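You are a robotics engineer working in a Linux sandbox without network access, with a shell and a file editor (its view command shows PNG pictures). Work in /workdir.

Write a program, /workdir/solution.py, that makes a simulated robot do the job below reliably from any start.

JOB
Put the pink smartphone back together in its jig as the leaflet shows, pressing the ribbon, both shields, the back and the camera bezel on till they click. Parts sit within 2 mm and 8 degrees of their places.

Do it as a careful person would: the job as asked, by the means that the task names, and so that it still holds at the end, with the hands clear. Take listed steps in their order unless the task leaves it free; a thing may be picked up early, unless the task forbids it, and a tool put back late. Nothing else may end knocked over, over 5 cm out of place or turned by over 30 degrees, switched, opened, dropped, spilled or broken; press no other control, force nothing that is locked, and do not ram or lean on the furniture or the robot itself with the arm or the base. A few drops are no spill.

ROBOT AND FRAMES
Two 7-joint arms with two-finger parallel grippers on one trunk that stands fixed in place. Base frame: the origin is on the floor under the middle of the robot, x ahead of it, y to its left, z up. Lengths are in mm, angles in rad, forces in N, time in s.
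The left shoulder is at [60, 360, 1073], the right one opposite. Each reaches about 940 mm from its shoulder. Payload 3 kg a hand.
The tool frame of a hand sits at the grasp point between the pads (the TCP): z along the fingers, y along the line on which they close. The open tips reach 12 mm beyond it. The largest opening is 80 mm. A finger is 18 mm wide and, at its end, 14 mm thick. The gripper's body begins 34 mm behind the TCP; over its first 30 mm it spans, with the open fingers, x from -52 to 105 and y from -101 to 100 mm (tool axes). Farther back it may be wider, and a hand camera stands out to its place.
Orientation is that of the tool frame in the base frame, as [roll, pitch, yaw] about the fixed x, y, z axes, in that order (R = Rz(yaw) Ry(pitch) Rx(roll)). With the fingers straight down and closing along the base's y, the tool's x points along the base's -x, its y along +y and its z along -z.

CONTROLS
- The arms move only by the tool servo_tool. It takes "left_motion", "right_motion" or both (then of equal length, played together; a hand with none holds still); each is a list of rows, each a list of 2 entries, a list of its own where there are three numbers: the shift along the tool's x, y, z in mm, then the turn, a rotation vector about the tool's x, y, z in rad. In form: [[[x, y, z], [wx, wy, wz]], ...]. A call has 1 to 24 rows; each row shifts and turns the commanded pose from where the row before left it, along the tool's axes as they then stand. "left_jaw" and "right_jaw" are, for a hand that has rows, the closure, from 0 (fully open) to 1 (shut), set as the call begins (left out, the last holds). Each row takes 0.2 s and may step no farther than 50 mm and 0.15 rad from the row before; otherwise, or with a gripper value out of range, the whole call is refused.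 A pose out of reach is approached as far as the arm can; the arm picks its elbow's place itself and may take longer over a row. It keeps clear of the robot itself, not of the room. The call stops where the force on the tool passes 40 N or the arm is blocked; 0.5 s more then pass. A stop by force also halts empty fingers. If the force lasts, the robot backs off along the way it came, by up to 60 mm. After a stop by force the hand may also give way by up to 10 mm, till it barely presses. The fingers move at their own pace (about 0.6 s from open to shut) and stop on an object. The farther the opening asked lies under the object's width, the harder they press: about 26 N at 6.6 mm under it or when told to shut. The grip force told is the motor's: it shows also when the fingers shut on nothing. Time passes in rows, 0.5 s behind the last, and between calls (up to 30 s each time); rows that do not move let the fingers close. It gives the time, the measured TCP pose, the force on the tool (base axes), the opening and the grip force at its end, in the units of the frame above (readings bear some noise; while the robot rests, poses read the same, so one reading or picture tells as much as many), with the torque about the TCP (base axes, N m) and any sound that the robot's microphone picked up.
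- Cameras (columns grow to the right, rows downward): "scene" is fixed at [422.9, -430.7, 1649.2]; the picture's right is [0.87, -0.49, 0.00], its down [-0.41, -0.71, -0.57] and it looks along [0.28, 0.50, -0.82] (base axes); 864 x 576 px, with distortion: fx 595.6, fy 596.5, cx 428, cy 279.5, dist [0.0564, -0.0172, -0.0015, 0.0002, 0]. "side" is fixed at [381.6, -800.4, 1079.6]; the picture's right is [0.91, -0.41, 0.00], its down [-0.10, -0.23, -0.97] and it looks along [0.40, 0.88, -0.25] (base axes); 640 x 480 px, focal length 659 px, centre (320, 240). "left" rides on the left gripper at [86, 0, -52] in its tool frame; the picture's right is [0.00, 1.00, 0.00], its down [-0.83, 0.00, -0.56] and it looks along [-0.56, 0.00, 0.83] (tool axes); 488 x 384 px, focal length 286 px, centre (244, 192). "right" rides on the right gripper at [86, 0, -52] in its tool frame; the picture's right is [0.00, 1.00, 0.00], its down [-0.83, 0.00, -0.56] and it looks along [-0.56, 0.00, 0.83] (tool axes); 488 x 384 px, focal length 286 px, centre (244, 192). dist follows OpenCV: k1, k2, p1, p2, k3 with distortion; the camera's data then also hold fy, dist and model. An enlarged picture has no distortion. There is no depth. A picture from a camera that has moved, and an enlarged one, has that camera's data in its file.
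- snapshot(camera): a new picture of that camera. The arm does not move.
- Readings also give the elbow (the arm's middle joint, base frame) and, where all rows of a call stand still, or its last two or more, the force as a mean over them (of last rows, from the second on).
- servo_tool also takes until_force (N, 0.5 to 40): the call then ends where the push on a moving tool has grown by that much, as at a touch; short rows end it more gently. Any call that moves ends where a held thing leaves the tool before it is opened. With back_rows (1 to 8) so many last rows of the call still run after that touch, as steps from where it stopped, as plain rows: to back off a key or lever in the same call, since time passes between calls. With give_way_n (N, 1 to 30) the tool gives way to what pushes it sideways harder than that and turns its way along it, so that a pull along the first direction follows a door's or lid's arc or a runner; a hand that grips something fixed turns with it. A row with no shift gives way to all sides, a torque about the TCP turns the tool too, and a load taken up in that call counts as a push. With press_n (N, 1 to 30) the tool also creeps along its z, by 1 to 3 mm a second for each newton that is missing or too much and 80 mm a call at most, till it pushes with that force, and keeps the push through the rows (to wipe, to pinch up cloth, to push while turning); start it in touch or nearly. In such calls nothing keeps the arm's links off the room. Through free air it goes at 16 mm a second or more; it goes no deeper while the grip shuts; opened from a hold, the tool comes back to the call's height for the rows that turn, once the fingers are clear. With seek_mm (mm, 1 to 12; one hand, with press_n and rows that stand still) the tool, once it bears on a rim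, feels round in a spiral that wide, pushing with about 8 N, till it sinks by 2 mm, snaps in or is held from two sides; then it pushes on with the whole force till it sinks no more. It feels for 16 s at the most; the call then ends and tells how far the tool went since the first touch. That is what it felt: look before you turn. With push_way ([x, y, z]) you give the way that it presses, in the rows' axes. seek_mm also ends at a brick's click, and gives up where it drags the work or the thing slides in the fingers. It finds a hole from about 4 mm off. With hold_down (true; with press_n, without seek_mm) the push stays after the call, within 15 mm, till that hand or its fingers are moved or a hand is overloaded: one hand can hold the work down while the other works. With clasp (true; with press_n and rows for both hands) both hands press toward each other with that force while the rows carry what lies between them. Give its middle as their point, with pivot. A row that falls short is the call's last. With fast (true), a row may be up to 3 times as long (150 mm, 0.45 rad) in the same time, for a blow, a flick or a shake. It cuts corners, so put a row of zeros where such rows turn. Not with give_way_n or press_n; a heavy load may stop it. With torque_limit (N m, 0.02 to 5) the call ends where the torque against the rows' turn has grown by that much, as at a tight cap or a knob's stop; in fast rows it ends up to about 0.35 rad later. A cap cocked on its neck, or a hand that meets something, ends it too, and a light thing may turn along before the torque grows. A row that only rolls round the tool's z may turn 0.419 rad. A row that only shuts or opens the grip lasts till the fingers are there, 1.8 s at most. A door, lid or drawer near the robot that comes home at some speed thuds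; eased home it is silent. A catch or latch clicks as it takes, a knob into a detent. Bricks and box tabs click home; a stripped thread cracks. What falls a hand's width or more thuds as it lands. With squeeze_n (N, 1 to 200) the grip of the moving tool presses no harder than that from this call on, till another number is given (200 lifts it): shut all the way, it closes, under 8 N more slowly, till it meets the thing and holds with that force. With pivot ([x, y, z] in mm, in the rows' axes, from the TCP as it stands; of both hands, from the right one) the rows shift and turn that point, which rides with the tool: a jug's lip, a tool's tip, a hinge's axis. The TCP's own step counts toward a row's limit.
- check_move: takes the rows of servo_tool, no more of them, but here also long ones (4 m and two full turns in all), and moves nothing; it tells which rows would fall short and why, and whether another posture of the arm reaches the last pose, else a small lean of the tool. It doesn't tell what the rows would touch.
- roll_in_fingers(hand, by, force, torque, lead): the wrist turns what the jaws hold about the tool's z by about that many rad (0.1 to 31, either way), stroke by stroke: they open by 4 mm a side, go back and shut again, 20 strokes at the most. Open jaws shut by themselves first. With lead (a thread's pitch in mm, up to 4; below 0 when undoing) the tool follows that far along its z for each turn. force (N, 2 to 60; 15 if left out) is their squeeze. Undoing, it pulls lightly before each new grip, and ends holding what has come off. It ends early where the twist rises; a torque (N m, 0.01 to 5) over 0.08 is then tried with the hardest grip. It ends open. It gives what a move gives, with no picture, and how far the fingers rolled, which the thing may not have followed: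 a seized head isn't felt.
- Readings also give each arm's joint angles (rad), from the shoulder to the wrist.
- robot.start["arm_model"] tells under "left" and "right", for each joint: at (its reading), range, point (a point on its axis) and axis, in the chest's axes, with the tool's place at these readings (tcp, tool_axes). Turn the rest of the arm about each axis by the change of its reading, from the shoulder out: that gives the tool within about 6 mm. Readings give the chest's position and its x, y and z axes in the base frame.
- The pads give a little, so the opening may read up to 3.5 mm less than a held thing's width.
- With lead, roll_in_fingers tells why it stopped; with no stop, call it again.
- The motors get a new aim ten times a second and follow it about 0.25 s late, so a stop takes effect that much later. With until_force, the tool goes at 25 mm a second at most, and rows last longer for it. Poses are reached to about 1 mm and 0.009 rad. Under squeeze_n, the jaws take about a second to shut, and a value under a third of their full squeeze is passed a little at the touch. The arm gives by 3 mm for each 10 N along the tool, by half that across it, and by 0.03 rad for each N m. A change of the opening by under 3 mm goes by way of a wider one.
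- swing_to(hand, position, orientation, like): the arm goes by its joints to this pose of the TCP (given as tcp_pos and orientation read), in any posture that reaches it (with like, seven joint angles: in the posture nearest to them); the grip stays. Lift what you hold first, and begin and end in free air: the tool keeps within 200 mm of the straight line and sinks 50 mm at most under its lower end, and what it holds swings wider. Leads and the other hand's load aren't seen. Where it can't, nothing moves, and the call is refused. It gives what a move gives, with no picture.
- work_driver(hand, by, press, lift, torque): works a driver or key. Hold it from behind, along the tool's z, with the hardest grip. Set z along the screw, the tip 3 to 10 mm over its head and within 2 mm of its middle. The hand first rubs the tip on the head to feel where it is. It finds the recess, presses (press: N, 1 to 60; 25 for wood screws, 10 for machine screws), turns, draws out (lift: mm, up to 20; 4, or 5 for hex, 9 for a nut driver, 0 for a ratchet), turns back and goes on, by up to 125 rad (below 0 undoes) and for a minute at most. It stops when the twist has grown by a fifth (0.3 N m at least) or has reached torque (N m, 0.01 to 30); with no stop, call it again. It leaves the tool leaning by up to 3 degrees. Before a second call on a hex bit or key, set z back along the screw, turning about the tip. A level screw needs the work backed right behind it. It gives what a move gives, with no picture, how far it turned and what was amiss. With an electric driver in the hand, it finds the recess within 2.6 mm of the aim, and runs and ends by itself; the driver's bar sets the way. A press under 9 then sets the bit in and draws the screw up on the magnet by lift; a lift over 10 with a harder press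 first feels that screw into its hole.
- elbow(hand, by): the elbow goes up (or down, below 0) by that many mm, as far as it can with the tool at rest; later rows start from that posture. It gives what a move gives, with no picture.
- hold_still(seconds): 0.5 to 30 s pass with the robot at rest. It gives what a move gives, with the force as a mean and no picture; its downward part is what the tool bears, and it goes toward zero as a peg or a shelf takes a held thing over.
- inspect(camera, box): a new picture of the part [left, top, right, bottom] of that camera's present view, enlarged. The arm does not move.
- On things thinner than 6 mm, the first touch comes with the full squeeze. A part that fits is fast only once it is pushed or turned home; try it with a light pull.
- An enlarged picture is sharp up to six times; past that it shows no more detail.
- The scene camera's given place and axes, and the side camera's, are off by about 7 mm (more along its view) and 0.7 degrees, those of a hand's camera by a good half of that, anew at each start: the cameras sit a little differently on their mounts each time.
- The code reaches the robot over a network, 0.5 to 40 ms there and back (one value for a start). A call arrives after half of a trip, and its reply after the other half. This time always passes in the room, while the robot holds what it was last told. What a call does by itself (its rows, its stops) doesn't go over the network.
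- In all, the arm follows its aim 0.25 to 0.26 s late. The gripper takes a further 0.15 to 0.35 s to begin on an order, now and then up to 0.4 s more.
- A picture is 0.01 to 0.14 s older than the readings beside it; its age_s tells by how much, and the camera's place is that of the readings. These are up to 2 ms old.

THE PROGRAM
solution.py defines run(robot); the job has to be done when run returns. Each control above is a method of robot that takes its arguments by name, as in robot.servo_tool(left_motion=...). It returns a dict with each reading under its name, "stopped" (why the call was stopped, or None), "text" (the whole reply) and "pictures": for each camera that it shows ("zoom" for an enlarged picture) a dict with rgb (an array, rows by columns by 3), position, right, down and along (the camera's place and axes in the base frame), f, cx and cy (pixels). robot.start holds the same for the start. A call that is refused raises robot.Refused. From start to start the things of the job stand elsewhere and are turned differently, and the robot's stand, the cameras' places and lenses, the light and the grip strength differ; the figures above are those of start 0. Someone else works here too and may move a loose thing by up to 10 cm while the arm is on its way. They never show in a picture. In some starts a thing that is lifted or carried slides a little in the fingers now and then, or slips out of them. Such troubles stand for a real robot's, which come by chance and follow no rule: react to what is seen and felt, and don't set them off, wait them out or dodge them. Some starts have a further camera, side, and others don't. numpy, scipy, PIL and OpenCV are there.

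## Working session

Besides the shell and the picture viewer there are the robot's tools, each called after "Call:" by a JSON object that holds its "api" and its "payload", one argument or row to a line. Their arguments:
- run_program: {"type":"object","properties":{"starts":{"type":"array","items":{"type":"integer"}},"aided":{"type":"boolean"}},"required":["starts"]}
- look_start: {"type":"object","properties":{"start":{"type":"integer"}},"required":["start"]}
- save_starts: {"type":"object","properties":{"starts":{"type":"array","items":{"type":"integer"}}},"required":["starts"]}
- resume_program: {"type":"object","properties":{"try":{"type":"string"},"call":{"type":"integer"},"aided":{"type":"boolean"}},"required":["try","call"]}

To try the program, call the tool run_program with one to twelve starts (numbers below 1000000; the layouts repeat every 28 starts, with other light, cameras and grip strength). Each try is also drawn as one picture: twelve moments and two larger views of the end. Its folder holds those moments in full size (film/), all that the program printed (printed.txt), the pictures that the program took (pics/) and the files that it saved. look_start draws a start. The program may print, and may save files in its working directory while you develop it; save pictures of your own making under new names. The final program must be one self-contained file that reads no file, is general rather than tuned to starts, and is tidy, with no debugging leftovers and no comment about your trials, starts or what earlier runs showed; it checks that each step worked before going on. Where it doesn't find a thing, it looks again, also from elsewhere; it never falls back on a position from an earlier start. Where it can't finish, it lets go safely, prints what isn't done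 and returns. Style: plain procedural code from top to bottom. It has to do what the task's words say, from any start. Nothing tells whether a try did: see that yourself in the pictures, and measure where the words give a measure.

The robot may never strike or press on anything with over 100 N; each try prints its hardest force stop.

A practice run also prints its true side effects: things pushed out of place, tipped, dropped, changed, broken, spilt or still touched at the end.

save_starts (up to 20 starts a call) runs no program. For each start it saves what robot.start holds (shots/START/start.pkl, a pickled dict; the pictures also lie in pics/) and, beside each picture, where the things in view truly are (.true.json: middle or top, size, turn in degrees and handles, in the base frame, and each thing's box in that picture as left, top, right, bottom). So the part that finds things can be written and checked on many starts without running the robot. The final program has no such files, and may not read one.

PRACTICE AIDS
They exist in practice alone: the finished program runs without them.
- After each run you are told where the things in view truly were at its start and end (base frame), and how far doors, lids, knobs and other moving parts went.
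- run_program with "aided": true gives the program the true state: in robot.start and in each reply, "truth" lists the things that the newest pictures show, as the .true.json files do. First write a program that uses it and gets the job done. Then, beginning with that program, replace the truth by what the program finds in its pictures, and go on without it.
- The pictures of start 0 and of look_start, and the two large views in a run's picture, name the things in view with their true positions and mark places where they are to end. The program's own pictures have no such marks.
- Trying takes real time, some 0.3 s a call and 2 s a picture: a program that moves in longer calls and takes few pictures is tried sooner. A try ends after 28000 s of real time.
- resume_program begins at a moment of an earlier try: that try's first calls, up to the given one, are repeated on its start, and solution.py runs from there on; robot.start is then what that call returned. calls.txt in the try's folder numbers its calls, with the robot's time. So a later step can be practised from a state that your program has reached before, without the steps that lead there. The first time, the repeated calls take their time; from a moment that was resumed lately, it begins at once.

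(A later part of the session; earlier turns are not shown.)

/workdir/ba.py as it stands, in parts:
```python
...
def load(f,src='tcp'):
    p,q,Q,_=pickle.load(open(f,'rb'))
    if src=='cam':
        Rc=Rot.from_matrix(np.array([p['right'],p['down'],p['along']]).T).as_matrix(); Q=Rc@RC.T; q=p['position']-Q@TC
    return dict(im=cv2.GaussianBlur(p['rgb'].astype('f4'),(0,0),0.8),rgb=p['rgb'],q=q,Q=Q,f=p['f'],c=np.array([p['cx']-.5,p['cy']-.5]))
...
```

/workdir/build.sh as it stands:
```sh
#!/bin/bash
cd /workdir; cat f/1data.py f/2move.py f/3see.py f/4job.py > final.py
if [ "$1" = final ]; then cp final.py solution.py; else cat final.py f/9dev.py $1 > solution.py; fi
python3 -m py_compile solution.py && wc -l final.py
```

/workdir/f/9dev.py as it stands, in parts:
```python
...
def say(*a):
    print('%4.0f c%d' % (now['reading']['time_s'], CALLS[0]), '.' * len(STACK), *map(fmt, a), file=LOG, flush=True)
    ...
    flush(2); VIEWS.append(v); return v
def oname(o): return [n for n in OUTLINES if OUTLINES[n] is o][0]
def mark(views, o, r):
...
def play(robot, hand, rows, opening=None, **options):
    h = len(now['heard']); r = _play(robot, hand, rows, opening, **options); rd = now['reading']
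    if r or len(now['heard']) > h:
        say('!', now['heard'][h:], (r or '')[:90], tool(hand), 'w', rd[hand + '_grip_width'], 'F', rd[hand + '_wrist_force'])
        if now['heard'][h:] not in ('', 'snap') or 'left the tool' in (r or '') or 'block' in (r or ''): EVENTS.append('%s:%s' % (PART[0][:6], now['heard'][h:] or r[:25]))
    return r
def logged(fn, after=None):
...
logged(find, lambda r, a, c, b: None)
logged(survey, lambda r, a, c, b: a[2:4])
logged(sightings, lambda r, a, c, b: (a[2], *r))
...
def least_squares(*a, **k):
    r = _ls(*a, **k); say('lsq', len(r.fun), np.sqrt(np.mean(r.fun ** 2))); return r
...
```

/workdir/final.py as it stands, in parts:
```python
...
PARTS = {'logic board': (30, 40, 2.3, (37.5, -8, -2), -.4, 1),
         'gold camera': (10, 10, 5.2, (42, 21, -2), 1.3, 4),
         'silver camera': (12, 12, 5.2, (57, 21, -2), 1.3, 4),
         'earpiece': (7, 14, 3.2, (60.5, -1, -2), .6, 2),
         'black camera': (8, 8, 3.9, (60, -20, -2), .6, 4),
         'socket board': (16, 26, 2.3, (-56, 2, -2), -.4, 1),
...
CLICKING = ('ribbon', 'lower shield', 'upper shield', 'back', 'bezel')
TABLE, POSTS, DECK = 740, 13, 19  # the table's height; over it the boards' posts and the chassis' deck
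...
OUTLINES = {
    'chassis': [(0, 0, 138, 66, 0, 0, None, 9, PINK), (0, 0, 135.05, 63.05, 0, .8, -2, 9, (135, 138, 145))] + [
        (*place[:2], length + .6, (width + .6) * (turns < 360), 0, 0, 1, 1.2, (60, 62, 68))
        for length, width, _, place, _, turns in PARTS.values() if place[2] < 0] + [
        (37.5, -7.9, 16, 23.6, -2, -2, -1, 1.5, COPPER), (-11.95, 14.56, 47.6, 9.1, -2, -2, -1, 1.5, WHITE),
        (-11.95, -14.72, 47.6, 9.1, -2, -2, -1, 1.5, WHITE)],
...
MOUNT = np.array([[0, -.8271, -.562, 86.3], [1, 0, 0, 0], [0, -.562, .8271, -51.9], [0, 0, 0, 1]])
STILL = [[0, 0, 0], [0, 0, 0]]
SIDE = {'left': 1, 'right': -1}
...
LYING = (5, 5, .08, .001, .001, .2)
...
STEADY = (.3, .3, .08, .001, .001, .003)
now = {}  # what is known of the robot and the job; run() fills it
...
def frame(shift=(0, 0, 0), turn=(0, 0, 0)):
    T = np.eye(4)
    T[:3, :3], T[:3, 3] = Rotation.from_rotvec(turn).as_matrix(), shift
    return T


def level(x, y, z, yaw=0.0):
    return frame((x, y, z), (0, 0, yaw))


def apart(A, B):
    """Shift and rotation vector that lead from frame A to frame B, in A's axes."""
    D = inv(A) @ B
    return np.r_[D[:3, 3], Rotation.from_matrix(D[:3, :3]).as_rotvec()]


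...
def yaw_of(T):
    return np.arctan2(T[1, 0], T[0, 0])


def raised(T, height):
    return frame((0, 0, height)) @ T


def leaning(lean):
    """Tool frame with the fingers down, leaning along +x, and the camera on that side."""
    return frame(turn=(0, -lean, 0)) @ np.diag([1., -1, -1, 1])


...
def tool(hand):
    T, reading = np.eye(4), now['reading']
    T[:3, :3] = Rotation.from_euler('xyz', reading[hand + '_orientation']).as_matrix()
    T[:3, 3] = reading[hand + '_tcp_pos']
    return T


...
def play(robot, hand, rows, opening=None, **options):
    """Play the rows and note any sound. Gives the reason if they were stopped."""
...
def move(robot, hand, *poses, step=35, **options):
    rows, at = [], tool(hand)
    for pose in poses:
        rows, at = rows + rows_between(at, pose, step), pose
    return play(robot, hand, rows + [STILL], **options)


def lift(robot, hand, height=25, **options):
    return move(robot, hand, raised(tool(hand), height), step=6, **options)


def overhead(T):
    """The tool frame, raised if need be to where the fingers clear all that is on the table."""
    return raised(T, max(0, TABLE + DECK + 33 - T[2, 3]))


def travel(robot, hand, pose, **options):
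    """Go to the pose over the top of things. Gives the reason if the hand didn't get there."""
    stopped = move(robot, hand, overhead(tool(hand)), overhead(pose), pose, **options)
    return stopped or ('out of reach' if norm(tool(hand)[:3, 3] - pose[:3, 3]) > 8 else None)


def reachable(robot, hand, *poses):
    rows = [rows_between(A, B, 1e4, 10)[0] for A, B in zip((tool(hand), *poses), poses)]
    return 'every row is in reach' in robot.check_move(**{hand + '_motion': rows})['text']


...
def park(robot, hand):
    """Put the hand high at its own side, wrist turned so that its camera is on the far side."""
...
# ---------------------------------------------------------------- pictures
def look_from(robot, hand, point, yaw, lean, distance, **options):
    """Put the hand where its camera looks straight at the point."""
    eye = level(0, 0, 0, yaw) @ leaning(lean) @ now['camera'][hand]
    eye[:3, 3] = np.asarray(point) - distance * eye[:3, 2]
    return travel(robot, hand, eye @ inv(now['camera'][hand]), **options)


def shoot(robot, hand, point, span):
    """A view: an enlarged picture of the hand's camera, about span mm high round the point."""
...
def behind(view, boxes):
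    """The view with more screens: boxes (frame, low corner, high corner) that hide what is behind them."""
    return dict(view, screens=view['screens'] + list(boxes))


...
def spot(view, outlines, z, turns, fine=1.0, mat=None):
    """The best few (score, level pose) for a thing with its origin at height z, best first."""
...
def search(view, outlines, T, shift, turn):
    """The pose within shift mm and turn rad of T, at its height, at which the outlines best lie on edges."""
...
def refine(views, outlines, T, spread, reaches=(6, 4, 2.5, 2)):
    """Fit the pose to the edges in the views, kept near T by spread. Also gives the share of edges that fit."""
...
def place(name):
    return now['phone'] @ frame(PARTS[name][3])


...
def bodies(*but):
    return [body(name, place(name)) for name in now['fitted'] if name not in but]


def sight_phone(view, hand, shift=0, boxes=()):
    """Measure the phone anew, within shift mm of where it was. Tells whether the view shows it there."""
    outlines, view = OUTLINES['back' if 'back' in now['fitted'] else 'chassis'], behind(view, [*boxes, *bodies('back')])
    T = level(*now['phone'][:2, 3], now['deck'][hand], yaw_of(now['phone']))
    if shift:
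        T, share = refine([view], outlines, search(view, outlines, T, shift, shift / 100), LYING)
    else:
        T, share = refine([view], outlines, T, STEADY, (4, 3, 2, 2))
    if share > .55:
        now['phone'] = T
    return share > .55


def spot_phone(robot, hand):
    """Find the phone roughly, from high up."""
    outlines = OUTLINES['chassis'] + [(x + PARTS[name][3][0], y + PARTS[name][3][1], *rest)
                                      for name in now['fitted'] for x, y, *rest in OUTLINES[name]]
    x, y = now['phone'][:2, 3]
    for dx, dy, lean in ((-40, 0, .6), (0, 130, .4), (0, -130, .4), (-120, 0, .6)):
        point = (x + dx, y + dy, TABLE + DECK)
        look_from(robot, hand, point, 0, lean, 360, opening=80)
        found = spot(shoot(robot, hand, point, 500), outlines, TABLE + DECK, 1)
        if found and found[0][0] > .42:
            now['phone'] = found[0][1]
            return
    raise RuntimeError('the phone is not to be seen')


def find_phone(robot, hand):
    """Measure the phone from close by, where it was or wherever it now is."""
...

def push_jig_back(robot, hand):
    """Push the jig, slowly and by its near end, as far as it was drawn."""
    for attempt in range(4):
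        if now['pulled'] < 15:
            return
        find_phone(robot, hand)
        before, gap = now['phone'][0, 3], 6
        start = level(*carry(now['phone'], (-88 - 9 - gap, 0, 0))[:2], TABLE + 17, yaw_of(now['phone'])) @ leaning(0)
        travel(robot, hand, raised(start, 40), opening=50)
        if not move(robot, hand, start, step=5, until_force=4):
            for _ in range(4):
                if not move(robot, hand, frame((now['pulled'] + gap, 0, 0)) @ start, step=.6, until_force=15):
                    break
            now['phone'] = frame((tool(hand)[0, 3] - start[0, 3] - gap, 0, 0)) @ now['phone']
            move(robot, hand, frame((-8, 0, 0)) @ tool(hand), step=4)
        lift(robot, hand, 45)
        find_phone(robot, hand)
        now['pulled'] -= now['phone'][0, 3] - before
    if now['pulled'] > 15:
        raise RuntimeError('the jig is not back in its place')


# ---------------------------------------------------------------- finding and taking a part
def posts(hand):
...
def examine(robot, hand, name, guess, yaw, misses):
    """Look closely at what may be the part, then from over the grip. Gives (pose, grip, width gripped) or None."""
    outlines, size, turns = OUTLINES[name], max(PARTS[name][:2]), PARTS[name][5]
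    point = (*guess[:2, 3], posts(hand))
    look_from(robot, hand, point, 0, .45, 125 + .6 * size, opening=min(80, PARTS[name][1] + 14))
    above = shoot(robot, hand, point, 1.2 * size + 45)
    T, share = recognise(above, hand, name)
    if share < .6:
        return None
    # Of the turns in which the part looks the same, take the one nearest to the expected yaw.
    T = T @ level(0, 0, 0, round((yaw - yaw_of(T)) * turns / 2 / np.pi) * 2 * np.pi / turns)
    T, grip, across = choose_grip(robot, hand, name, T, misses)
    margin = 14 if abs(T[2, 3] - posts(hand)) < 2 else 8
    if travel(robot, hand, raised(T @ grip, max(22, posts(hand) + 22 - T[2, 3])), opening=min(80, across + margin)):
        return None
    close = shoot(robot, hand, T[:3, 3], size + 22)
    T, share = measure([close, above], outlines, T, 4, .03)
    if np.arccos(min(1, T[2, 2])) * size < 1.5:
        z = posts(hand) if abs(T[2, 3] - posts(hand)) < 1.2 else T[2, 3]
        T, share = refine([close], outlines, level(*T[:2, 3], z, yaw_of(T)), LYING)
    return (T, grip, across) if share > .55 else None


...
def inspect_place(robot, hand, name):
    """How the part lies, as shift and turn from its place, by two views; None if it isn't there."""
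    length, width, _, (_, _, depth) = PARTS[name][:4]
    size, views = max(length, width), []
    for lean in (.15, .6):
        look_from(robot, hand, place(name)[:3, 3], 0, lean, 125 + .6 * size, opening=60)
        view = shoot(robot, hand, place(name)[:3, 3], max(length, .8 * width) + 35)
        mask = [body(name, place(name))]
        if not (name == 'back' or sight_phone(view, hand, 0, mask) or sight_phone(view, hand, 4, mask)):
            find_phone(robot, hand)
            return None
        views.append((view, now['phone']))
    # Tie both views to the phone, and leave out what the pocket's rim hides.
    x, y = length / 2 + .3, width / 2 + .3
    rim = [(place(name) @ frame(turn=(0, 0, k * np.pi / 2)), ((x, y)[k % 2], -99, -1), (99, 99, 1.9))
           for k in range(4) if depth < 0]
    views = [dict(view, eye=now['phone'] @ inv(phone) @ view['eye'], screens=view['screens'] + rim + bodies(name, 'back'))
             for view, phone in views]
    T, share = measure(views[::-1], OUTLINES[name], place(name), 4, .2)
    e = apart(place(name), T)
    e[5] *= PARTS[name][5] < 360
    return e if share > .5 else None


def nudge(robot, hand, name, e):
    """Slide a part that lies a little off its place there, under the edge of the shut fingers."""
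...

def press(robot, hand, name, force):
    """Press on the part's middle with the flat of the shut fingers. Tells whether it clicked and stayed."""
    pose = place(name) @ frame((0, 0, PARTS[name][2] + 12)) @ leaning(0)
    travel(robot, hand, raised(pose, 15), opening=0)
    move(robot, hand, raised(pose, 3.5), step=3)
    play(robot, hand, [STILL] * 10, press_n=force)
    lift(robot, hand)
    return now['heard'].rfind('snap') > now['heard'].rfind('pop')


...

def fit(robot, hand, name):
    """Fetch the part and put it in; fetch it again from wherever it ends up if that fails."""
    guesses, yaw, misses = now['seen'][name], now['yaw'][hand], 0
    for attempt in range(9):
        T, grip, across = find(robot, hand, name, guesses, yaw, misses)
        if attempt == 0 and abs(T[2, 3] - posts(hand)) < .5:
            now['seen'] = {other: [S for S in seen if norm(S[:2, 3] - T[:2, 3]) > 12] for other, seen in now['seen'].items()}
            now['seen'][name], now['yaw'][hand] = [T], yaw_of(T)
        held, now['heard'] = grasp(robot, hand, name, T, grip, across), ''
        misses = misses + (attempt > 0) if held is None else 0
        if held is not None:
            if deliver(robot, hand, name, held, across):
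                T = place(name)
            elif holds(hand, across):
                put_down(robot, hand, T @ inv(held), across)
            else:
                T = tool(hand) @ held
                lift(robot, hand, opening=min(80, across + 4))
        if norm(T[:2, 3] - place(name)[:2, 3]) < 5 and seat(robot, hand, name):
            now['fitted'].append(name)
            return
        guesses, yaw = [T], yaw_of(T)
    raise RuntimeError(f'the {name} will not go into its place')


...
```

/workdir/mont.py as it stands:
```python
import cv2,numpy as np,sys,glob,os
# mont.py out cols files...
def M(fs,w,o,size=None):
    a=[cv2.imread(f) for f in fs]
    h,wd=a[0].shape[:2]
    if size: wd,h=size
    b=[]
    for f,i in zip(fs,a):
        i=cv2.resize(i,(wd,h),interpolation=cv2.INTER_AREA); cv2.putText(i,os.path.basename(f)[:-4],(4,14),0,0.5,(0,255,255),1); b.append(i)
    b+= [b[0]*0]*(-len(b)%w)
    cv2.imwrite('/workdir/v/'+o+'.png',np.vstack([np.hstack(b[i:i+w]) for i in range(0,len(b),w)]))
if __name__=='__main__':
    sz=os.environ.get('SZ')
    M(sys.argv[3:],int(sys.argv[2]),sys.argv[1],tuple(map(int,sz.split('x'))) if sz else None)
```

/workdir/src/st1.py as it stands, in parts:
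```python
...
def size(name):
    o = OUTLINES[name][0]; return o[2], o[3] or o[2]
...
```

View /workdir/v/a.png

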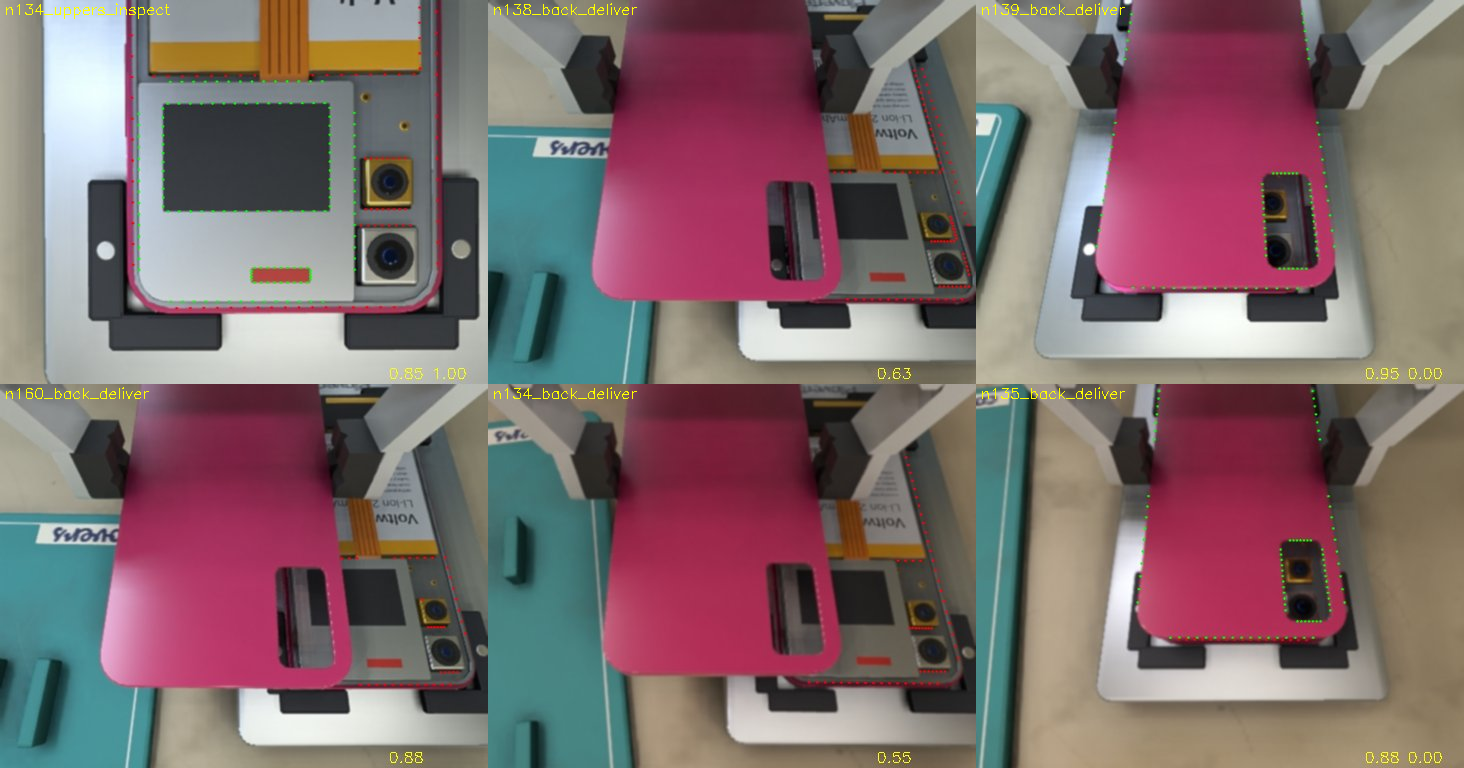

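```bash
cd /workdir && grep -n "== coin" -A95 runs/036_start5/log.txt | cut -c1-175 | grep -v "settle\|measure\|recognise\|sight_phone" | head -64
```

```text
187: 513 c390  == coin motor
190- 521 c395 .. examine (<657.8 367.9 753.2 y-0.6> 10 0.99)
192- 530 c401 . grasp [0.69 0.03 -0.13 | 0.0 0.0 -0.0] w 9.00 23.80 1.00
193- 532 c402 .. travel out of reach <640.2 134.5 795.8 y-0.1 t14.4> <646.7 237.3 793.0 y-0.7 t15.4> (0.40 0.88 -0.28 1.47 -2.86 -0.57 0.02)
194- 532 c402 . deliver False
195- 538 c404 .. !  stopped in row 13 (left hand): the force on the tool changed by as much as was asked; the  <663.0 366.7 767.6 y-0.6 t14.3> w 9.00 F (0.30 -0.20 0.40)
196- 541 c406 . put_down None
198- 543 c409 .... CM left hand would fall short: row 1, 3, 4 (row 1: joint 5, 6 at its end (1 is at the shoulder); short by 3.0 mm and 0.017 rad; another posture of the arm r
199- 543 c409 ... reachable <663.2 366.6 767.0 y-1.0 t14.2> <640.9 104.6 771.7 y-0.1 t14.3>
201- 544 c412 .. examine (<660.0 366.8 753.2 y-1.0> 10 0.99)
203- 552 c417 . grasp [-0.34 0.03 -0.21 | 0.0 0.2 -0.0] w 9.20 7.00 0.95
205- 557 c421 .. sight_held n093  at [-0.83 0.23 5.18 | -0.0 -0.4 -0.3] 0.97
208- 564 c429 .. sight_held n094  at [-0.20 0.08 2.53 | -0.1 -0.0 0.2] 0.97
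210- 568 c431 . deliver True
211- 570 c432 ... travel out of reach <617.5 108.8 815.7 y0.0 t8.6> <631.1 107.2 807.3 y-0.1 t20.2> (0.73 0.92 -0.41 1.40 -2.86 -0.57 0.31)
215- 572 c435 .. inspect_place [-0.09 0.16 -0.05 | -1.5 0.1 0.0]
216- 572 c435 . seat True
217- 572 c435  fit None
218- 582 c439  survey 750 -230
219- 582 c439  sightings battery <817.7 -97.6 753.0 y-10.4> <708.1 -236.6 753.0 y-10.4> <784.3 -262.0 753.0 y167.0>
220- 582 c439  sightings ribbon <791.9 -171.4 753.0 y171.2> <756.1 -220.6 753.0 y171.2>
221- 582 c439  sightings lower shield <673.7 -142.2 753.0 y-5.3> <776.9 -170.9 753.0 y-100.6> <688.9 -236.9 753.0 y-10.6>
222- 582 c439  sightings upper shield <723.2 -84.1 753.0 y-6.2> <793.1 -267.4 753.0 y80.7> <700.0 -228.9 753.0 y-6.2>
223- 582 c439  sightings back <747.0 -248.2 753.0 y-6.7>
224- 582 c439  == battery
227- 596 c444 .. examine (<816.8 -97.5 753.1 y-8.1> 56 1.00)
229- 607 c452 . grasp [-0.61 -0.01 0.33 | 0.0 0.3 0.0] w 55.30 10.30 0.96
230- 609 c453 ... !  stopped in row 9 (right hand): the held thing left the tool; the commanded pose is now the <685.8 25.4 796.1 y-0.5 t15.4> w 53.10 F (-0.10 0.80 -0.20)
232- 609 c453 . deliver False
234- 613 c456 .. examine None
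235- 620 c458 .. survey 682.21 25.47
236- 620 c458 .. sightings battery <786.1 -264.1 753.0 y167.0> <707.9 -235.6 753.0 y-10.4> <761.3 -33.4 753.0 y-15.7>
237- 620 c458 .. sightings battery <520.8 40.8 753.0 y0.0> <427.9 288.7 753.0 y-88.7> <760.7 -30.3 753.0 y-15.7>
239- 629 c460 .. examine None
241- 632 c462 .. examine None
243- 636 c464 .. examine None
245- 639 c466 .. examine None
246- 649 c468 .. survey 750 -275
247- 649 c468 .. sightings battery <704.2 -244.5 753.0 y78.3> <785.0 -261.5 753.0 y172.2>
248- 649 c468 .. sightings battery <479.7 -404.5 753.0 y-73.0> <764.1 -30.3 753.0 y-20.9> <511.9 -611.3 753.0 y99.1>
250- 657 c470 .. examine None
252- 660 c472 .. examine None
254- 664 c474 .. examine None
256- 669 c477 .... CM right hand would fall short: row 1, 2 (row 1: the arm is stretched; short by 3.0 mm and 0.087 rad; another posture of the arm reaches the last pose) (0.9
257- 669 c477 ... reachable <762.8 -36.1 765.7 y-107.1 t14.1> <681.5 78.1 771.6 y-90.1 t14.3>
258- 669 c478 .... CM right hand would fall short: row 1, 2, 3, 4 (row 1: the arm is stretched; short by 10.0 mm and 0.401 rad; no clear posture reaches the last pose from her
259- 669 c478 ... reachable <763.7 -33.4 766.5 y-107.1 t25.6> <681.5 81.0 772.5 y-90.1 t25.8>
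260- 669 c479 .... CM right hand would fall short: row 3, 4 (row 3: joint 2, 7 at its end (1 is at the shoulder); short by 11.0 mm and 0.035 rad; another posture of the arm re
261- 669 c479 ... reachable <764.7 -29.9 765.7 y72.9 t14.5> <681.5 84.6 771.6 y89.9 t14.3>
262- 669 c480 .... CM right hand would fall short: row 3, 4 (row 3: joint 2, 7 at its end (1 is at the shoulder); short by 71.0 mm and 0.157 rad; another posture of the arm re
263- 669 c480 ... reachable <763.9 -32.7 766.5 y73.0 t26.0> <681.5 81.8 772.5 y89.9 t25.8>
265- 672 c483 .. examine (<762.3 -33.8 745.6 y-16.6 t10.4> 56 1.00)
266- 674 c484 .. !  stopped in row 7 (right hand): the force on the tool changed by as much as was asked; the  <765.0 -31.0 762.7 y-14.4 t18.9> w 70.40 F (1.30 -1.10 1.00)
267- 679 c487 . grasp [1.77 -0.01 -2.53 | 0.1 0.3 0.1] w 55.20 8.00 0.85
268- 680 c488 ... !  stopped in row 3 (right hand): the held thing left the tool; the commanded pose is now the <760.4 -28.0 794.1 y-13.6 t18.3> w 53.30 F (-1.00 1.40 1.60)
270- 680 c488 . deliver False
273- 689 c494 .. examine (<756.0 -33.8 746.2 y-13.4 t11.0> 62 0.91)
274- 700 c498 . grasp False w 70.20 0.10 0.91
276- 704 c501 .... CM right hand would fall short: row 3, 4 (row 3: joint 2, 7 at its end (1 is at the shoulder); short by 11.0 mm and 0.035 rad; another posture of the arm re
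277- 704 c501 ... reachable <756.5 -30.1 763.1 y76.6 t14.0> <681.5 84.6 771.6 y89.9 t14.3>
278- 704 c502 .... CM right hand would fall short: row 2, 3, 4 (row 2: joint 2, 7 at its end (1 is at the shoulder); short by 17.0 mm and 0.017 rad; another posture of the arm
279- 704 c502 ... reachable <755.9 -32.9 764.0 y76.7 t25.5> <681.5 81.8 772.5 y89.9 t25.8>
281- 707 c505 .. examine (<755.7 -33.9 745.9 y-13.1 t11.1> 56 0.91)
282- 710 c506 .. !  stopped in row 7 (right hand): the force on the tool changed by as much as was asked; the  <759.0 -32.9 762.4 y-10.6 t18.8> w 64.40 F (-0.30 -0.10 0.40)
```

```bash
cd /workdir && ls runs/036_start5/*batter*.jpg | wc -l; SZ=366x288 python3 mont.py a 4 $(ls runs/036_start5/*batter*.jpg | sed -n '2,5p;16,23p'); grep -n "left the tool" runs/0[23]*/log.txt | cut -c1-60,130-200
```

```text
27
runs/030_start1/log.txt:66: 176 c127 ... !  stopped in row 1w the <698.4 67.3 796.3 y0.3 t13.7> w 7.90 F (0.50 -2.30 -1.60)
runs/030_start1/log.txt:67: 176 c127 .. travel stopped in ro now the measured one <698.1 30.3 796.4 y-0.0 t14.3> <698.4 67.3 796.3 
runs/036_start1/log.txt:197: 448 c331 ... !  stopped in row ow the <634.9 -74.9 795.9 y0.2 t15.0> w 53.00 F (-0.90 -0.30 0.20)
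runs/036_start1/log.txt:198: 448 c331 .. travel stopped in rs now the measured one <634.2 -74.2 795.1 y0.4 t14.7> <634.9 -74.9 795.
runs/036_start5/log.txt:230: 609 c453 ... !  stopped in row ow the <685.8 25.4 796.1 y-0.5 t15.4> w 53.10 F (-0.10 0.80 -0.20)
runs/036_start5/log.txt:231: 609 c453 .. travel stopped in rs now the measured one <685.2 28.4 795.3 y-0.1 t14.7> <685.8 25.4 796.1
runs/036_start5/log.txt:268: 680 c488 ... !  stopped in row ow the <760.4 -28.0 794.1 y-13.6 t18.3> w 53.30 F (-1.00 1.40 1.60)
runs/036_start5/log.txt:269: 680 c488 .. travel stopped in rs now the measured one <682.9 28.4 798.2 y-0.2 t14.6> <760.4 -28.0 794.
```

View /workdir/v/a.png

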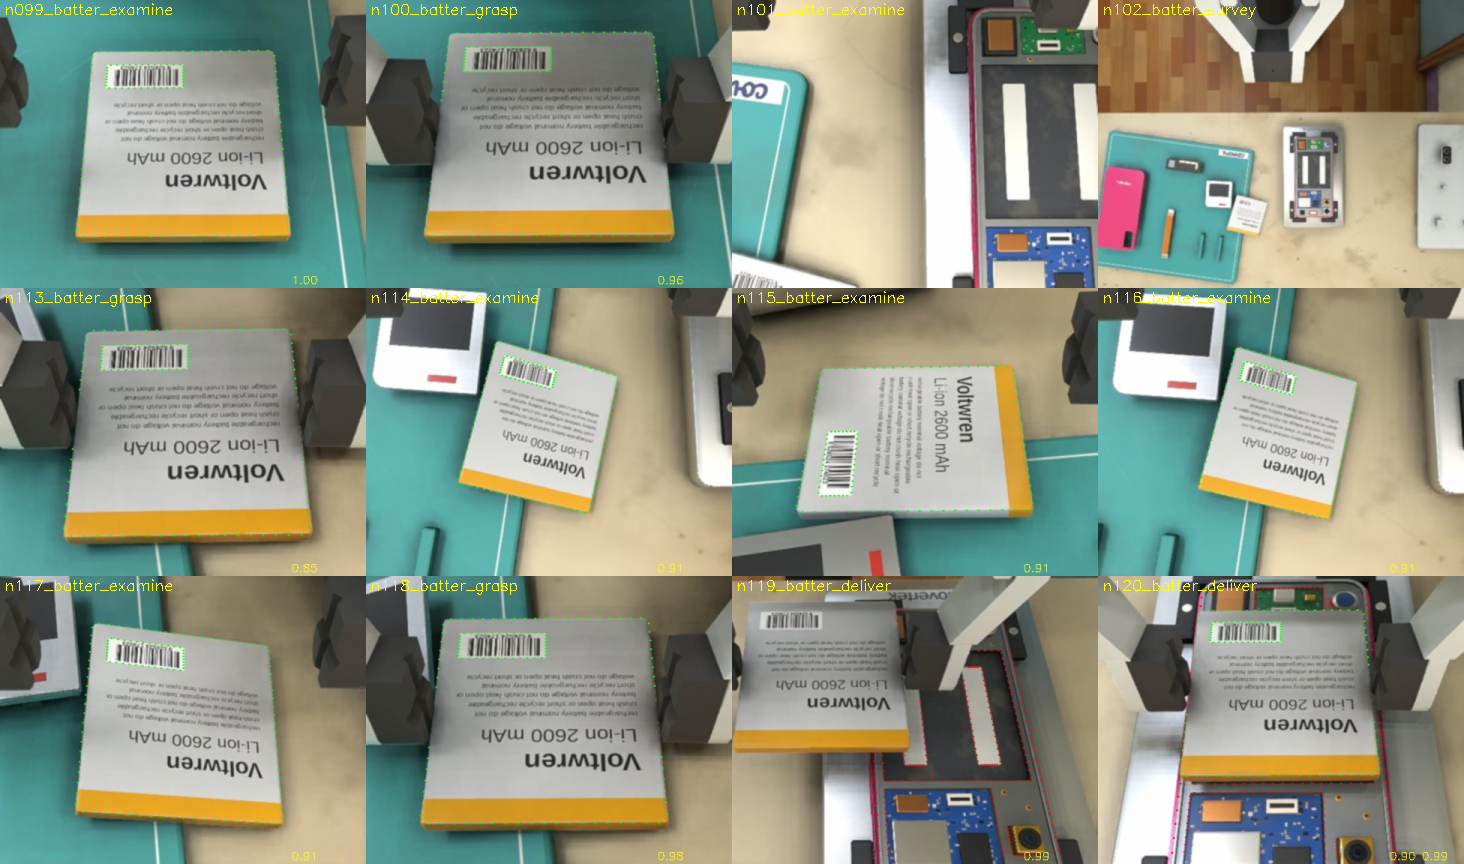

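```bash
cd /workdir && cat > an7.py <<'EOF'
import pickle, numpy as np, glob
from scipy.spatial.transform import Rotation as R
from scipy.optimize import least_squares
s = pickle.load(open(sorted(glob.glob('shots/*/start.pkl'))[0], 'rb')); m = s['arm_model']['left']
J = m['joints'] if 'joints' in m else m
print(m.keys() if isinstance(m, dict) else type(m))
J = m['joints']
for j in J: print(j)
def fk(q):
    T = np.eye(4)
    for j, a in zip(J, q):
        A = np.eye(4); A[:3, :3] = R.from_rotvec(np.array(j['axis']) * (a - j['at'])).as_matrix(); A[:3, 3] = np.array(j['point']) - A[:3, :3] @ j['point']; T = T @ A
    E = np.eye(4); E[:3, :3] = np.array(m['tool_axes']).T; E[:3, 3] = m['tcp']
    return T @ E
from final import *
for z in (775, 830, 900, 1050):
    out = []
    for x in (480, 540, 600, 660, 720, 780, 840, 900):
        row = []
        for lean in (.25, .45):
            G = level(x, 360, z - 1073) @ leaning(lean)
            r = least_squares(lambda p: apart(fk([0, p[0], 0, p[1], 0, p[2], -3.14]), G)[[0, 2, 4]] * [1, 1, 300], [.3, 2.2, .4])
            row.append('%.2f' % r.x[2] if r.cost < 1 else '  - ')
        out.append('%d:%s' % (x, '/'.join(row)))
    print(z, ' '.join(out))
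EOF
python3 an7.py 2>&1 | cut -c1-200
```

```text
dict_keys(['at', 'range', 'point', 'axis', 'slides', 'tcp', 'tool_axes'])
Traceback (most recent call last):
  File "/workdir/an7.py", line 7, in <module>
    J = m['joints']
        ~^^^^^^^^^^
KeyError: 'joints'
```

```bash
cd /workdir && python3 - <<'EOF'
s=open('an7.py').read()
s=s.replace("J = m['joints'] if 'joints' in m else m\nprint(m.keys() if isinstance(m, dict) else type(m))\nJ = m['joints']\n","J = [{k: m[k][i] for k in ('at','range','point','axis')} for i in range(7)]\n")
open('an7.py','w').write(s)
EOF
python3 an7.py 2>&1 | cut -c1-200
```

```text
{'at': 0.08098, 'range': [-2.86234, 2.86234], 'point': [60.0, 360.0, 0.0], 'axis': [0.0, 0.0, -1.0]}
{'at': 0.00087, 'range': [-1.72788, 1.72788], 'point': [60.0, 360.0, 0.0], 'axis': [0.081, 0.9967, 0.0]}
{'at': 0.03718, 'range': [-2.86234, 2.86234], 'point': [60.3, 360.0, 316.0], 'axis': [-0.0009, 0.0001, -1.0]}
{'at': 2.20034, 'range': [0.10472, 3.03687], 'point': [142.2, 350.2, 315.9], 'axis': [0.118, 0.993, 0.0]}
{'at': 0.0, 'range': [-2.86234, 2.86234], 'point': [498.5, 307.9, 156.2], 'axis': [-0.8021, 0.0954, 0.5895]}
{'at': 0.94038, 'range': [-0.57596, 3.12414], 'point': [498.5, 307.9, 156.2], 'axis': [0.1181, 0.993, 0.0]}
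{'at': 0.11833, 'range': [-3.64774, 2.07694], 'point': [585.9, 297.5, 49.2], 'axis': [0.0, 0.0, 1.0]}
775 480:-0.23/-0.58 540:-0.11/-0.45 600:-0.00/-0.32 660:0.11/-0.20 720:0.24/-0.08 780:0.37/0.06 840:0.54/0.21 900:0.83/0.42
830 480:-0.07/-0.42 540:0.02/-0.31 600:0.11/-0.21 660:0.21/-0.10 720:0.32/0.01 780:0.45/0.13 840:0.60/0.27 900:0.85/0.46
900 480:0.17/-0.16 540:0.22/-0.11 600:0.28/-0.04 660:0.36/0.04 720:0.45/0.13 780:0.56/0.24 840:0.70/0.37 900:0.93/0.54
1050 480:0.68/0.41 540:0.66/0.37 600:0.67/0.38 660:0.71/0.41 720:0.77/0.46 780:0.85/0.53 840:0.98/0.64 900:1.32/0.80
```

```bash
cd /workdir && cp -r f f_036 && python3 - <<'EOF'
import re
def sub(path, old, new):
    s = open(path).read(); assert s.count(old) == 1, (path, old[:50], s.count(old)); open(path, 'w').write(s.replace(old, new))
M, S, J = 'f/2move.py', 'f/3see.py', 'f/4job.py'
sub(M, '''    stopped = move(robot, hand, overhead(tool(hand)), overhead(pose), pose, **options)
''', '''    unwind(robot, hand)
    stopped = move(robot, hand, overhead(tool(hand)), overhead(pose), pose, **options)
''')
sub(M, '''def reachable(robot, hand, *poses):
''', '''def reachable(robot, hand, *poses):
    unwind(robot, hand)
''')
s = open(M).read().rstrip('\n') + '''


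def unwind(robot, hand):
    """Return to the usual posture if the wrist has turned over."""
    if abs(now['reading'][hand + '_joint angles'][4]) > 2.5:
        park(robot, hand)


'''
open(M, 'w').write(s)
sub(S, '''def look_from(robot, hand, point, yaw, lean, distance, **options):
    """Put the hand where its camera looks straight at the point."""
    eye = level(0, 0, 0, yaw) @ leaning(lean) @ now['camera'][hand]
    eye[:3, 3] = np.asarray(point) - distance * eye[:3, 2]
    return travel(robot, hand, eye @ inv(now['camera'][hand]), **options)
''', '''def look_from(robot, hand, point, yaw, lean, distance, ahead=0.0, **options):
    """Put the hand where its camera has the point ahead rad from its axis, away from the fingers."""
    eye = level(0, 0, 0, yaw) @ leaning(lean) @ now['camera'][hand]
    eye[:3, 3] = np.asarray(point) - distance * eye[:3, :3] @ (0, np.sin(ahead), np.cos(ahead))
    travel(robot, hand, eye @ inv(now['camera'][hand]), **options)


def look_close(robot, hand, point, lean, size, opening):
    """Look at a thing of this size. Near the shoulder the tool leans less, lest the wrist turn over."""
    most = min(lean, max(.2, (np.hypot(point[0] - 60, point[1] - 360 * SIDE[hand]) - 320) / 1000))
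    look_from(robot, hand, point, 0, most, 125 + .6 * size, min(lean - most, .25), opening=opening)
''')
sub(J, '''    look_from(robot, hand, point, 0, .45, 125 + .6 * size, opening=min(80, PARTS[name][1] + 14))
''', '''    look_close(robot, hand, point, .45, size, min(80, PARTS[name][1] + 14))
''')
sub(J, '''    for lean in (.15, .6):
        look_from(robot, hand, place(name)[:3, 3], 0, lean, 125 + .6 * size, opening=60)
''', '''    for lean in (.1, .6):
        look_close(robot, hand, place(name)[:3, 3], lean, size, 60)
''')
sub(J, '''def sight_phone(view, hand, shift=0, boxes=()):
    """Measure the phone anew, within shift mm of where it was. Tells whether the view shows it there."""
    outlines, view = OUTLINES['back' if 'back' in now['fitted'] else 'chassis'], behind(view, [*boxes, *bodies('back')])
    T = level(*now['phone'][:2, 3], now['deck'][hand], yaw_of(now['phone']))
    if shift:
        T, share = refine([view], outlines, search(view, outlines, T, shift, shift / 100), LYING)
    else:
        T, share = refine([view], outlines, T, STEADY, (4, 3, 2, 2))
    if share > .55:
        now['phone'] = T
    return share > .55
''', '''def phone_outlines(names):
    """The outlines of the chassis with these parts in it."""
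    return OUTLINES['chassis'] * ('back' not in names) + [
        (x + PARTS[name][3][0], y + PARTS[name][3][1], length, width, foot + PARTS[name][3][2], top + PARTS[name][3][2], *rest)
        for name in names if name in ('back', 'bezel') or 'back' not in names
        for x, y, length, width, foot, top, *rest in OUTLINES[name]]


def sight_phone(view, hand, shift=0, boxes=()):
    """Measure the phone anew, within shift mm of where it was. Tells whether the view shows it there."""
    outlines = phone_outlines([name for name in now['fitted'] if name in CLICKING])
    view = behind(view, [*boxes, *bodies('back')])
    last = level(*now['phone'][:2, 3], now['deck'][hand], yaw_of(now['phone']))
    T, share = refine([view], outlines, last, STEADY, (4, 3, 2, 2))
    if shift:
        moved = refine([view], outlines, search(view, outlines, last, shift, shift / 100), LYING)
        if moved[1] > share + (.1 if norm(moved[0][:2, 3] - T[:2, 3]) > 1 else -.03):
            T, share = moved
    if share > .55:
        now['phone'] = T
    return share > .55
''')
sub(J, '''    outlines = OUTLINES['chassis'] + [(x + PARTS[name][3][0], y + PARTS[name][3][1], *rest)
                                      for name in now['fitted'] for x, y, *rest in OUTLINES[name]]
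    x, y = now['phone'][:2, 3]
''', '''    x, y = now['phone'][:2, 3]
''')
sub(J, "spot(shoot(robot, hand, point, 500), outlines, TABLE + DECK, 1)", "spot(shoot(robot, hand, point, 500), phone_outlines(now['fitted']), TABLE + DECK, 1)")
a = open(J).read(); i, k = a.index('def push_jig_back'), a.index('# ---------------------------------------------------------------- finding and taking')
a = a[:i] + '''def push_jig_back(robot, hand):
    """Push the jig by its near end, with the back of a finger, as far as it was drawn."""
    gap = 6
    for attempt in range(5):
        if now['pulled'] < 15:
            return
        if attempt == 0:
            find_phone(robot, hand)
        before = now['phone'][0, 3]
        start = now['phone'] @ level(-88 - 14 - gap, 0, -2, SIDE[hand] * np.pi / 2) @ leaning(0)
        travel(robot, hand, raised(start, 40), opening=0)
        if not move(robot, hand, start, step=5, until_force=4):
            move(robot, hand, frame((now['pulled'] + gap, 0, 0)) @ start, step=4, until_force=15)
            now['phone'] = frame((max(0, tool(hand)[0, 3] - start[0, 3] - gap), 0, 0)) @ now['phone']
            move(robot, hand, frame((-8, 0, 0)) @ tool(hand), step=4)
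        lift(robot, hand, 45)
        find_phone(robot, hand)
        now['pulled'] -= now['phone'][0, 3] - before
    if now['pulled'] > 15:
        raise RuntimeError('the jig is not back in its place')


''' + a[k:]
i, k = a.index('def press('), a.index('def fit(')
a = a[:i] + '''def press(robot, hand, name):
    """Press on the part's middle with the shut fingers, no harder than it takes. Tells whether it clicked."""
    pose = place(name) @ frame((0, 0, PARTS[name][2] + 12)) @ leaning(0)
    travel(robot, hand, raised(pose, 15), opening=0)
    move(robot, hand, raised(pose, 3.5), step=3)
    # A hard push on the bezel, which is far from the middle, would lever the back off.
    for force in (3, 4.5, 6) if name == 'bezel' else (4, 7, 10):
        play(robot, hand, [STILL] * 10, press_n=force)
        if 'snap' in now['heard']:
            break
    lift(robot, hand)
    return 'snap' in now['heard']


def seat(robot, hand, name):
    """See that the part sits in its place, and click it home if it is to click. Tells whether it does."""
    length, width = PARTS[name][:2]
    pressed = False
    for attempt in range(4):
        e = inspect_place(robot, hand, name)
        if e is None or norm(e[:2]) > 4.5:
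            return False
        proud = e[2] + abs(e[3]) * width / 2 + abs(e[4]) * length / 2
        off = norm(e[:2]) + abs(e[5]) * max(length, width) / 4
        if name not in CLICKING and e[2] < .65 and proud < 1.7 and off < 1.5:
            return True
        pressed = name in CLICKING and off < 1.3 and not pressed
        if pressed and press(robot, hand, name):
            return True
        if not pressed and attempt < 3:
            nudge(robot, hand, name, e)
    return False


''' + a[k:]
open(J, 'w').write(a)
sub(J, '''        fit(robot, hand, name)

''', '''        fit(robot, hand, name)
    if 'pop' in now['heard']:
        now['heard'] = ''
        press(robot, hand, 'back')

''')
D = 'f/9dev.py'
sub(D, "def oname(o): return [n for n in OUTLINES if OUTLINES[n] is o][0]", "def oname(o): return ([n for n in OUTLINES if OUTLINES[n] is o] + ['chassis'])[0]")
sub(D, "'F', rd[hand + '_wrist_force'])", "'F', rd[hand + '_wrist_force'], options.get('press_n', ''))")
sub(D, "    if r or len(now['heard']) > h:", """    q = rd[hand + '_joint angles']
    if abs(q[4]) > 2: say('WRIST', q, tool(hand))
    if r or len(now['heard']) > h:""")
sub(D, "logged(survey,", "logged(park, lambda r, a, c, b: (a[1], EVENTS.append('unwind')) if len(STACK) else None)\nlogged(survey,")
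EOF
./build.sh && cat > t8.py <<'EOF'
import glob, pickle, sys
from final import *
import final
np.set_printoptions(precision=2, suppress=True)
def load(f):
    v = pickle.load(open(f, 'rb')); v['image'] = cv2.imdecode(v['image'], 1)[..., ::-1].astype('f4'); return v
for run in sorted(glob.glob('runs/036*')):
    prev = None
    for f in sorted(glob.glob(run + '/n*.pkl')):
        v = load(f); st = v['state']
        if 'chassis' in v['fits'] and 'ribbon' in st['fitted'] and 'deliver' in f and (prev is None or 'deliver' not in prev):
            sc, eye, T0, sh0 = v['fits']['chassis']; now.update(st); p0 = st['phone']
            boxes = sc[len(v['screens']):len(v['screens']) + 1]
            res = []
            _r = final.refine
            def rr(*a): r = _r(*a); res.append('%s %.2f' % (apart(p0, r[0])[[0, 1, 5]] * [1, 1, 57], r[1])); return r
            final.refine = rr; sight_phone(v, st['hand'], 6, boxes); final.refine = _r
            print(f[9:-4], 'old', apart(p0, T0)[[0, 1, 5]] * [1, 1, 57], '%.2f' % sh0, 'new', *res)
        prev = f
EOF
python3 t8.py
```

```text
945 final.py
start0/n113_lowers_deliver old [-0.11 -0.05 -0.06] 0.95 new [-0.09 -0.03 -0.05] 0.96 [-0.11 -0.04 -0.07] 0.96
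start0/n123_uppers_deliver old [ 0.12 -0.02  0.03] 0.97 new [ 0.12 -0.01  0.02] 0.97 [ 0.13 -0.02  0.03] 0.97
start0/n133_back_deliver old [ 0.09 -0.19 -0.15] 0.73 new [0.05 0.33 0.04] 0.85 [ 0.05  0.46 -0.03] 0.85
start1/n117_lowers_deliver old [ 0.07  0.1  -0.05] 0.98 new [ 0.06  0.11 -0.03] 0.98 [ 0.07  0.11 -0.04] 0.98
start1/n127_uppers_deliver old [ 0.07 -0.07  0.06] 0.98 new [ 0.06 -0.06  0.04] 0.97 [ 0.07 -0.07  0.06] 0.97
start1/n138_back_deliver old [-0.02  2.5  -0.04] 0.63 new [-0.05  0.06  0.02] 0.87 [-0.05  0.08  0.02] 0.87
start1/n160_back_deliver old [ 0.11 -3.19 -0.03] 0.88 new [ 0.09 -0.21 -0.04] 0.60 [ 0.1  -2.68  0.01] 0.86
start14/n114_lowers_deliver old [ 0.13 -0.11 -0.19] 0.78 new [ 0.11 -0.05 -0.12] 0.82 [ 0.13 -0.08 -0.18] 0.82
start14/n124_uppers_deliver old [ 0.64 -0.28  0.11] 0.90 new [ 0.59 -0.17  0.03] 0.91 [ 0.64 -0.29  0.11] 0.90
start14/n134_back_deliver old [ 0.61 -0.57 -0.23] 0.55 new [ 0.51 -0.    0.01] 0.83 [ 0.57 -0.03  0.02] 0.84
start5/n140_lowers_deliver old [ 0.05 -0.15 -0.04] 1.00 new [ 0.04 -0.11  0.02] 0.99 [ 0.05 -0.12  0.02] 0.99
start5/n150_uppers_deliver old [ 0.04 -0.39 -0.  ] 0.96 new [ 0.03 -0.34 -0.02] 0.93 [ 0.04 -0.38 -0.  ] 0.93
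start5/n160_back_deliver old [-0.07 -0.19 -0.07] 0.77 new [-0.1   0.23  0.09] 0.88 [-0.11  0.25  0.13] 0.88
```

```bash
cd /workdir && sed -i 's/@ (0, np.sin(ahead), np.cos(ahead))/@ (0, -np.sin(ahead), np.cos(ahead))/' f/3see.py && ./build.sh && python3 - <<'EOF'
from final import *
for lean, ahead in ((.5,0),(.25,.25)):
    eye = leaning(lean) @ MOUNT; print(eye[:3,:3] @ (0, -np.sin(ahead), np.cos(ahead)))
EOF
```

```text
945 final.py
[-0.09666854  0.         -0.99528569]
[-0.09666854  0.         -0.99528569]
```

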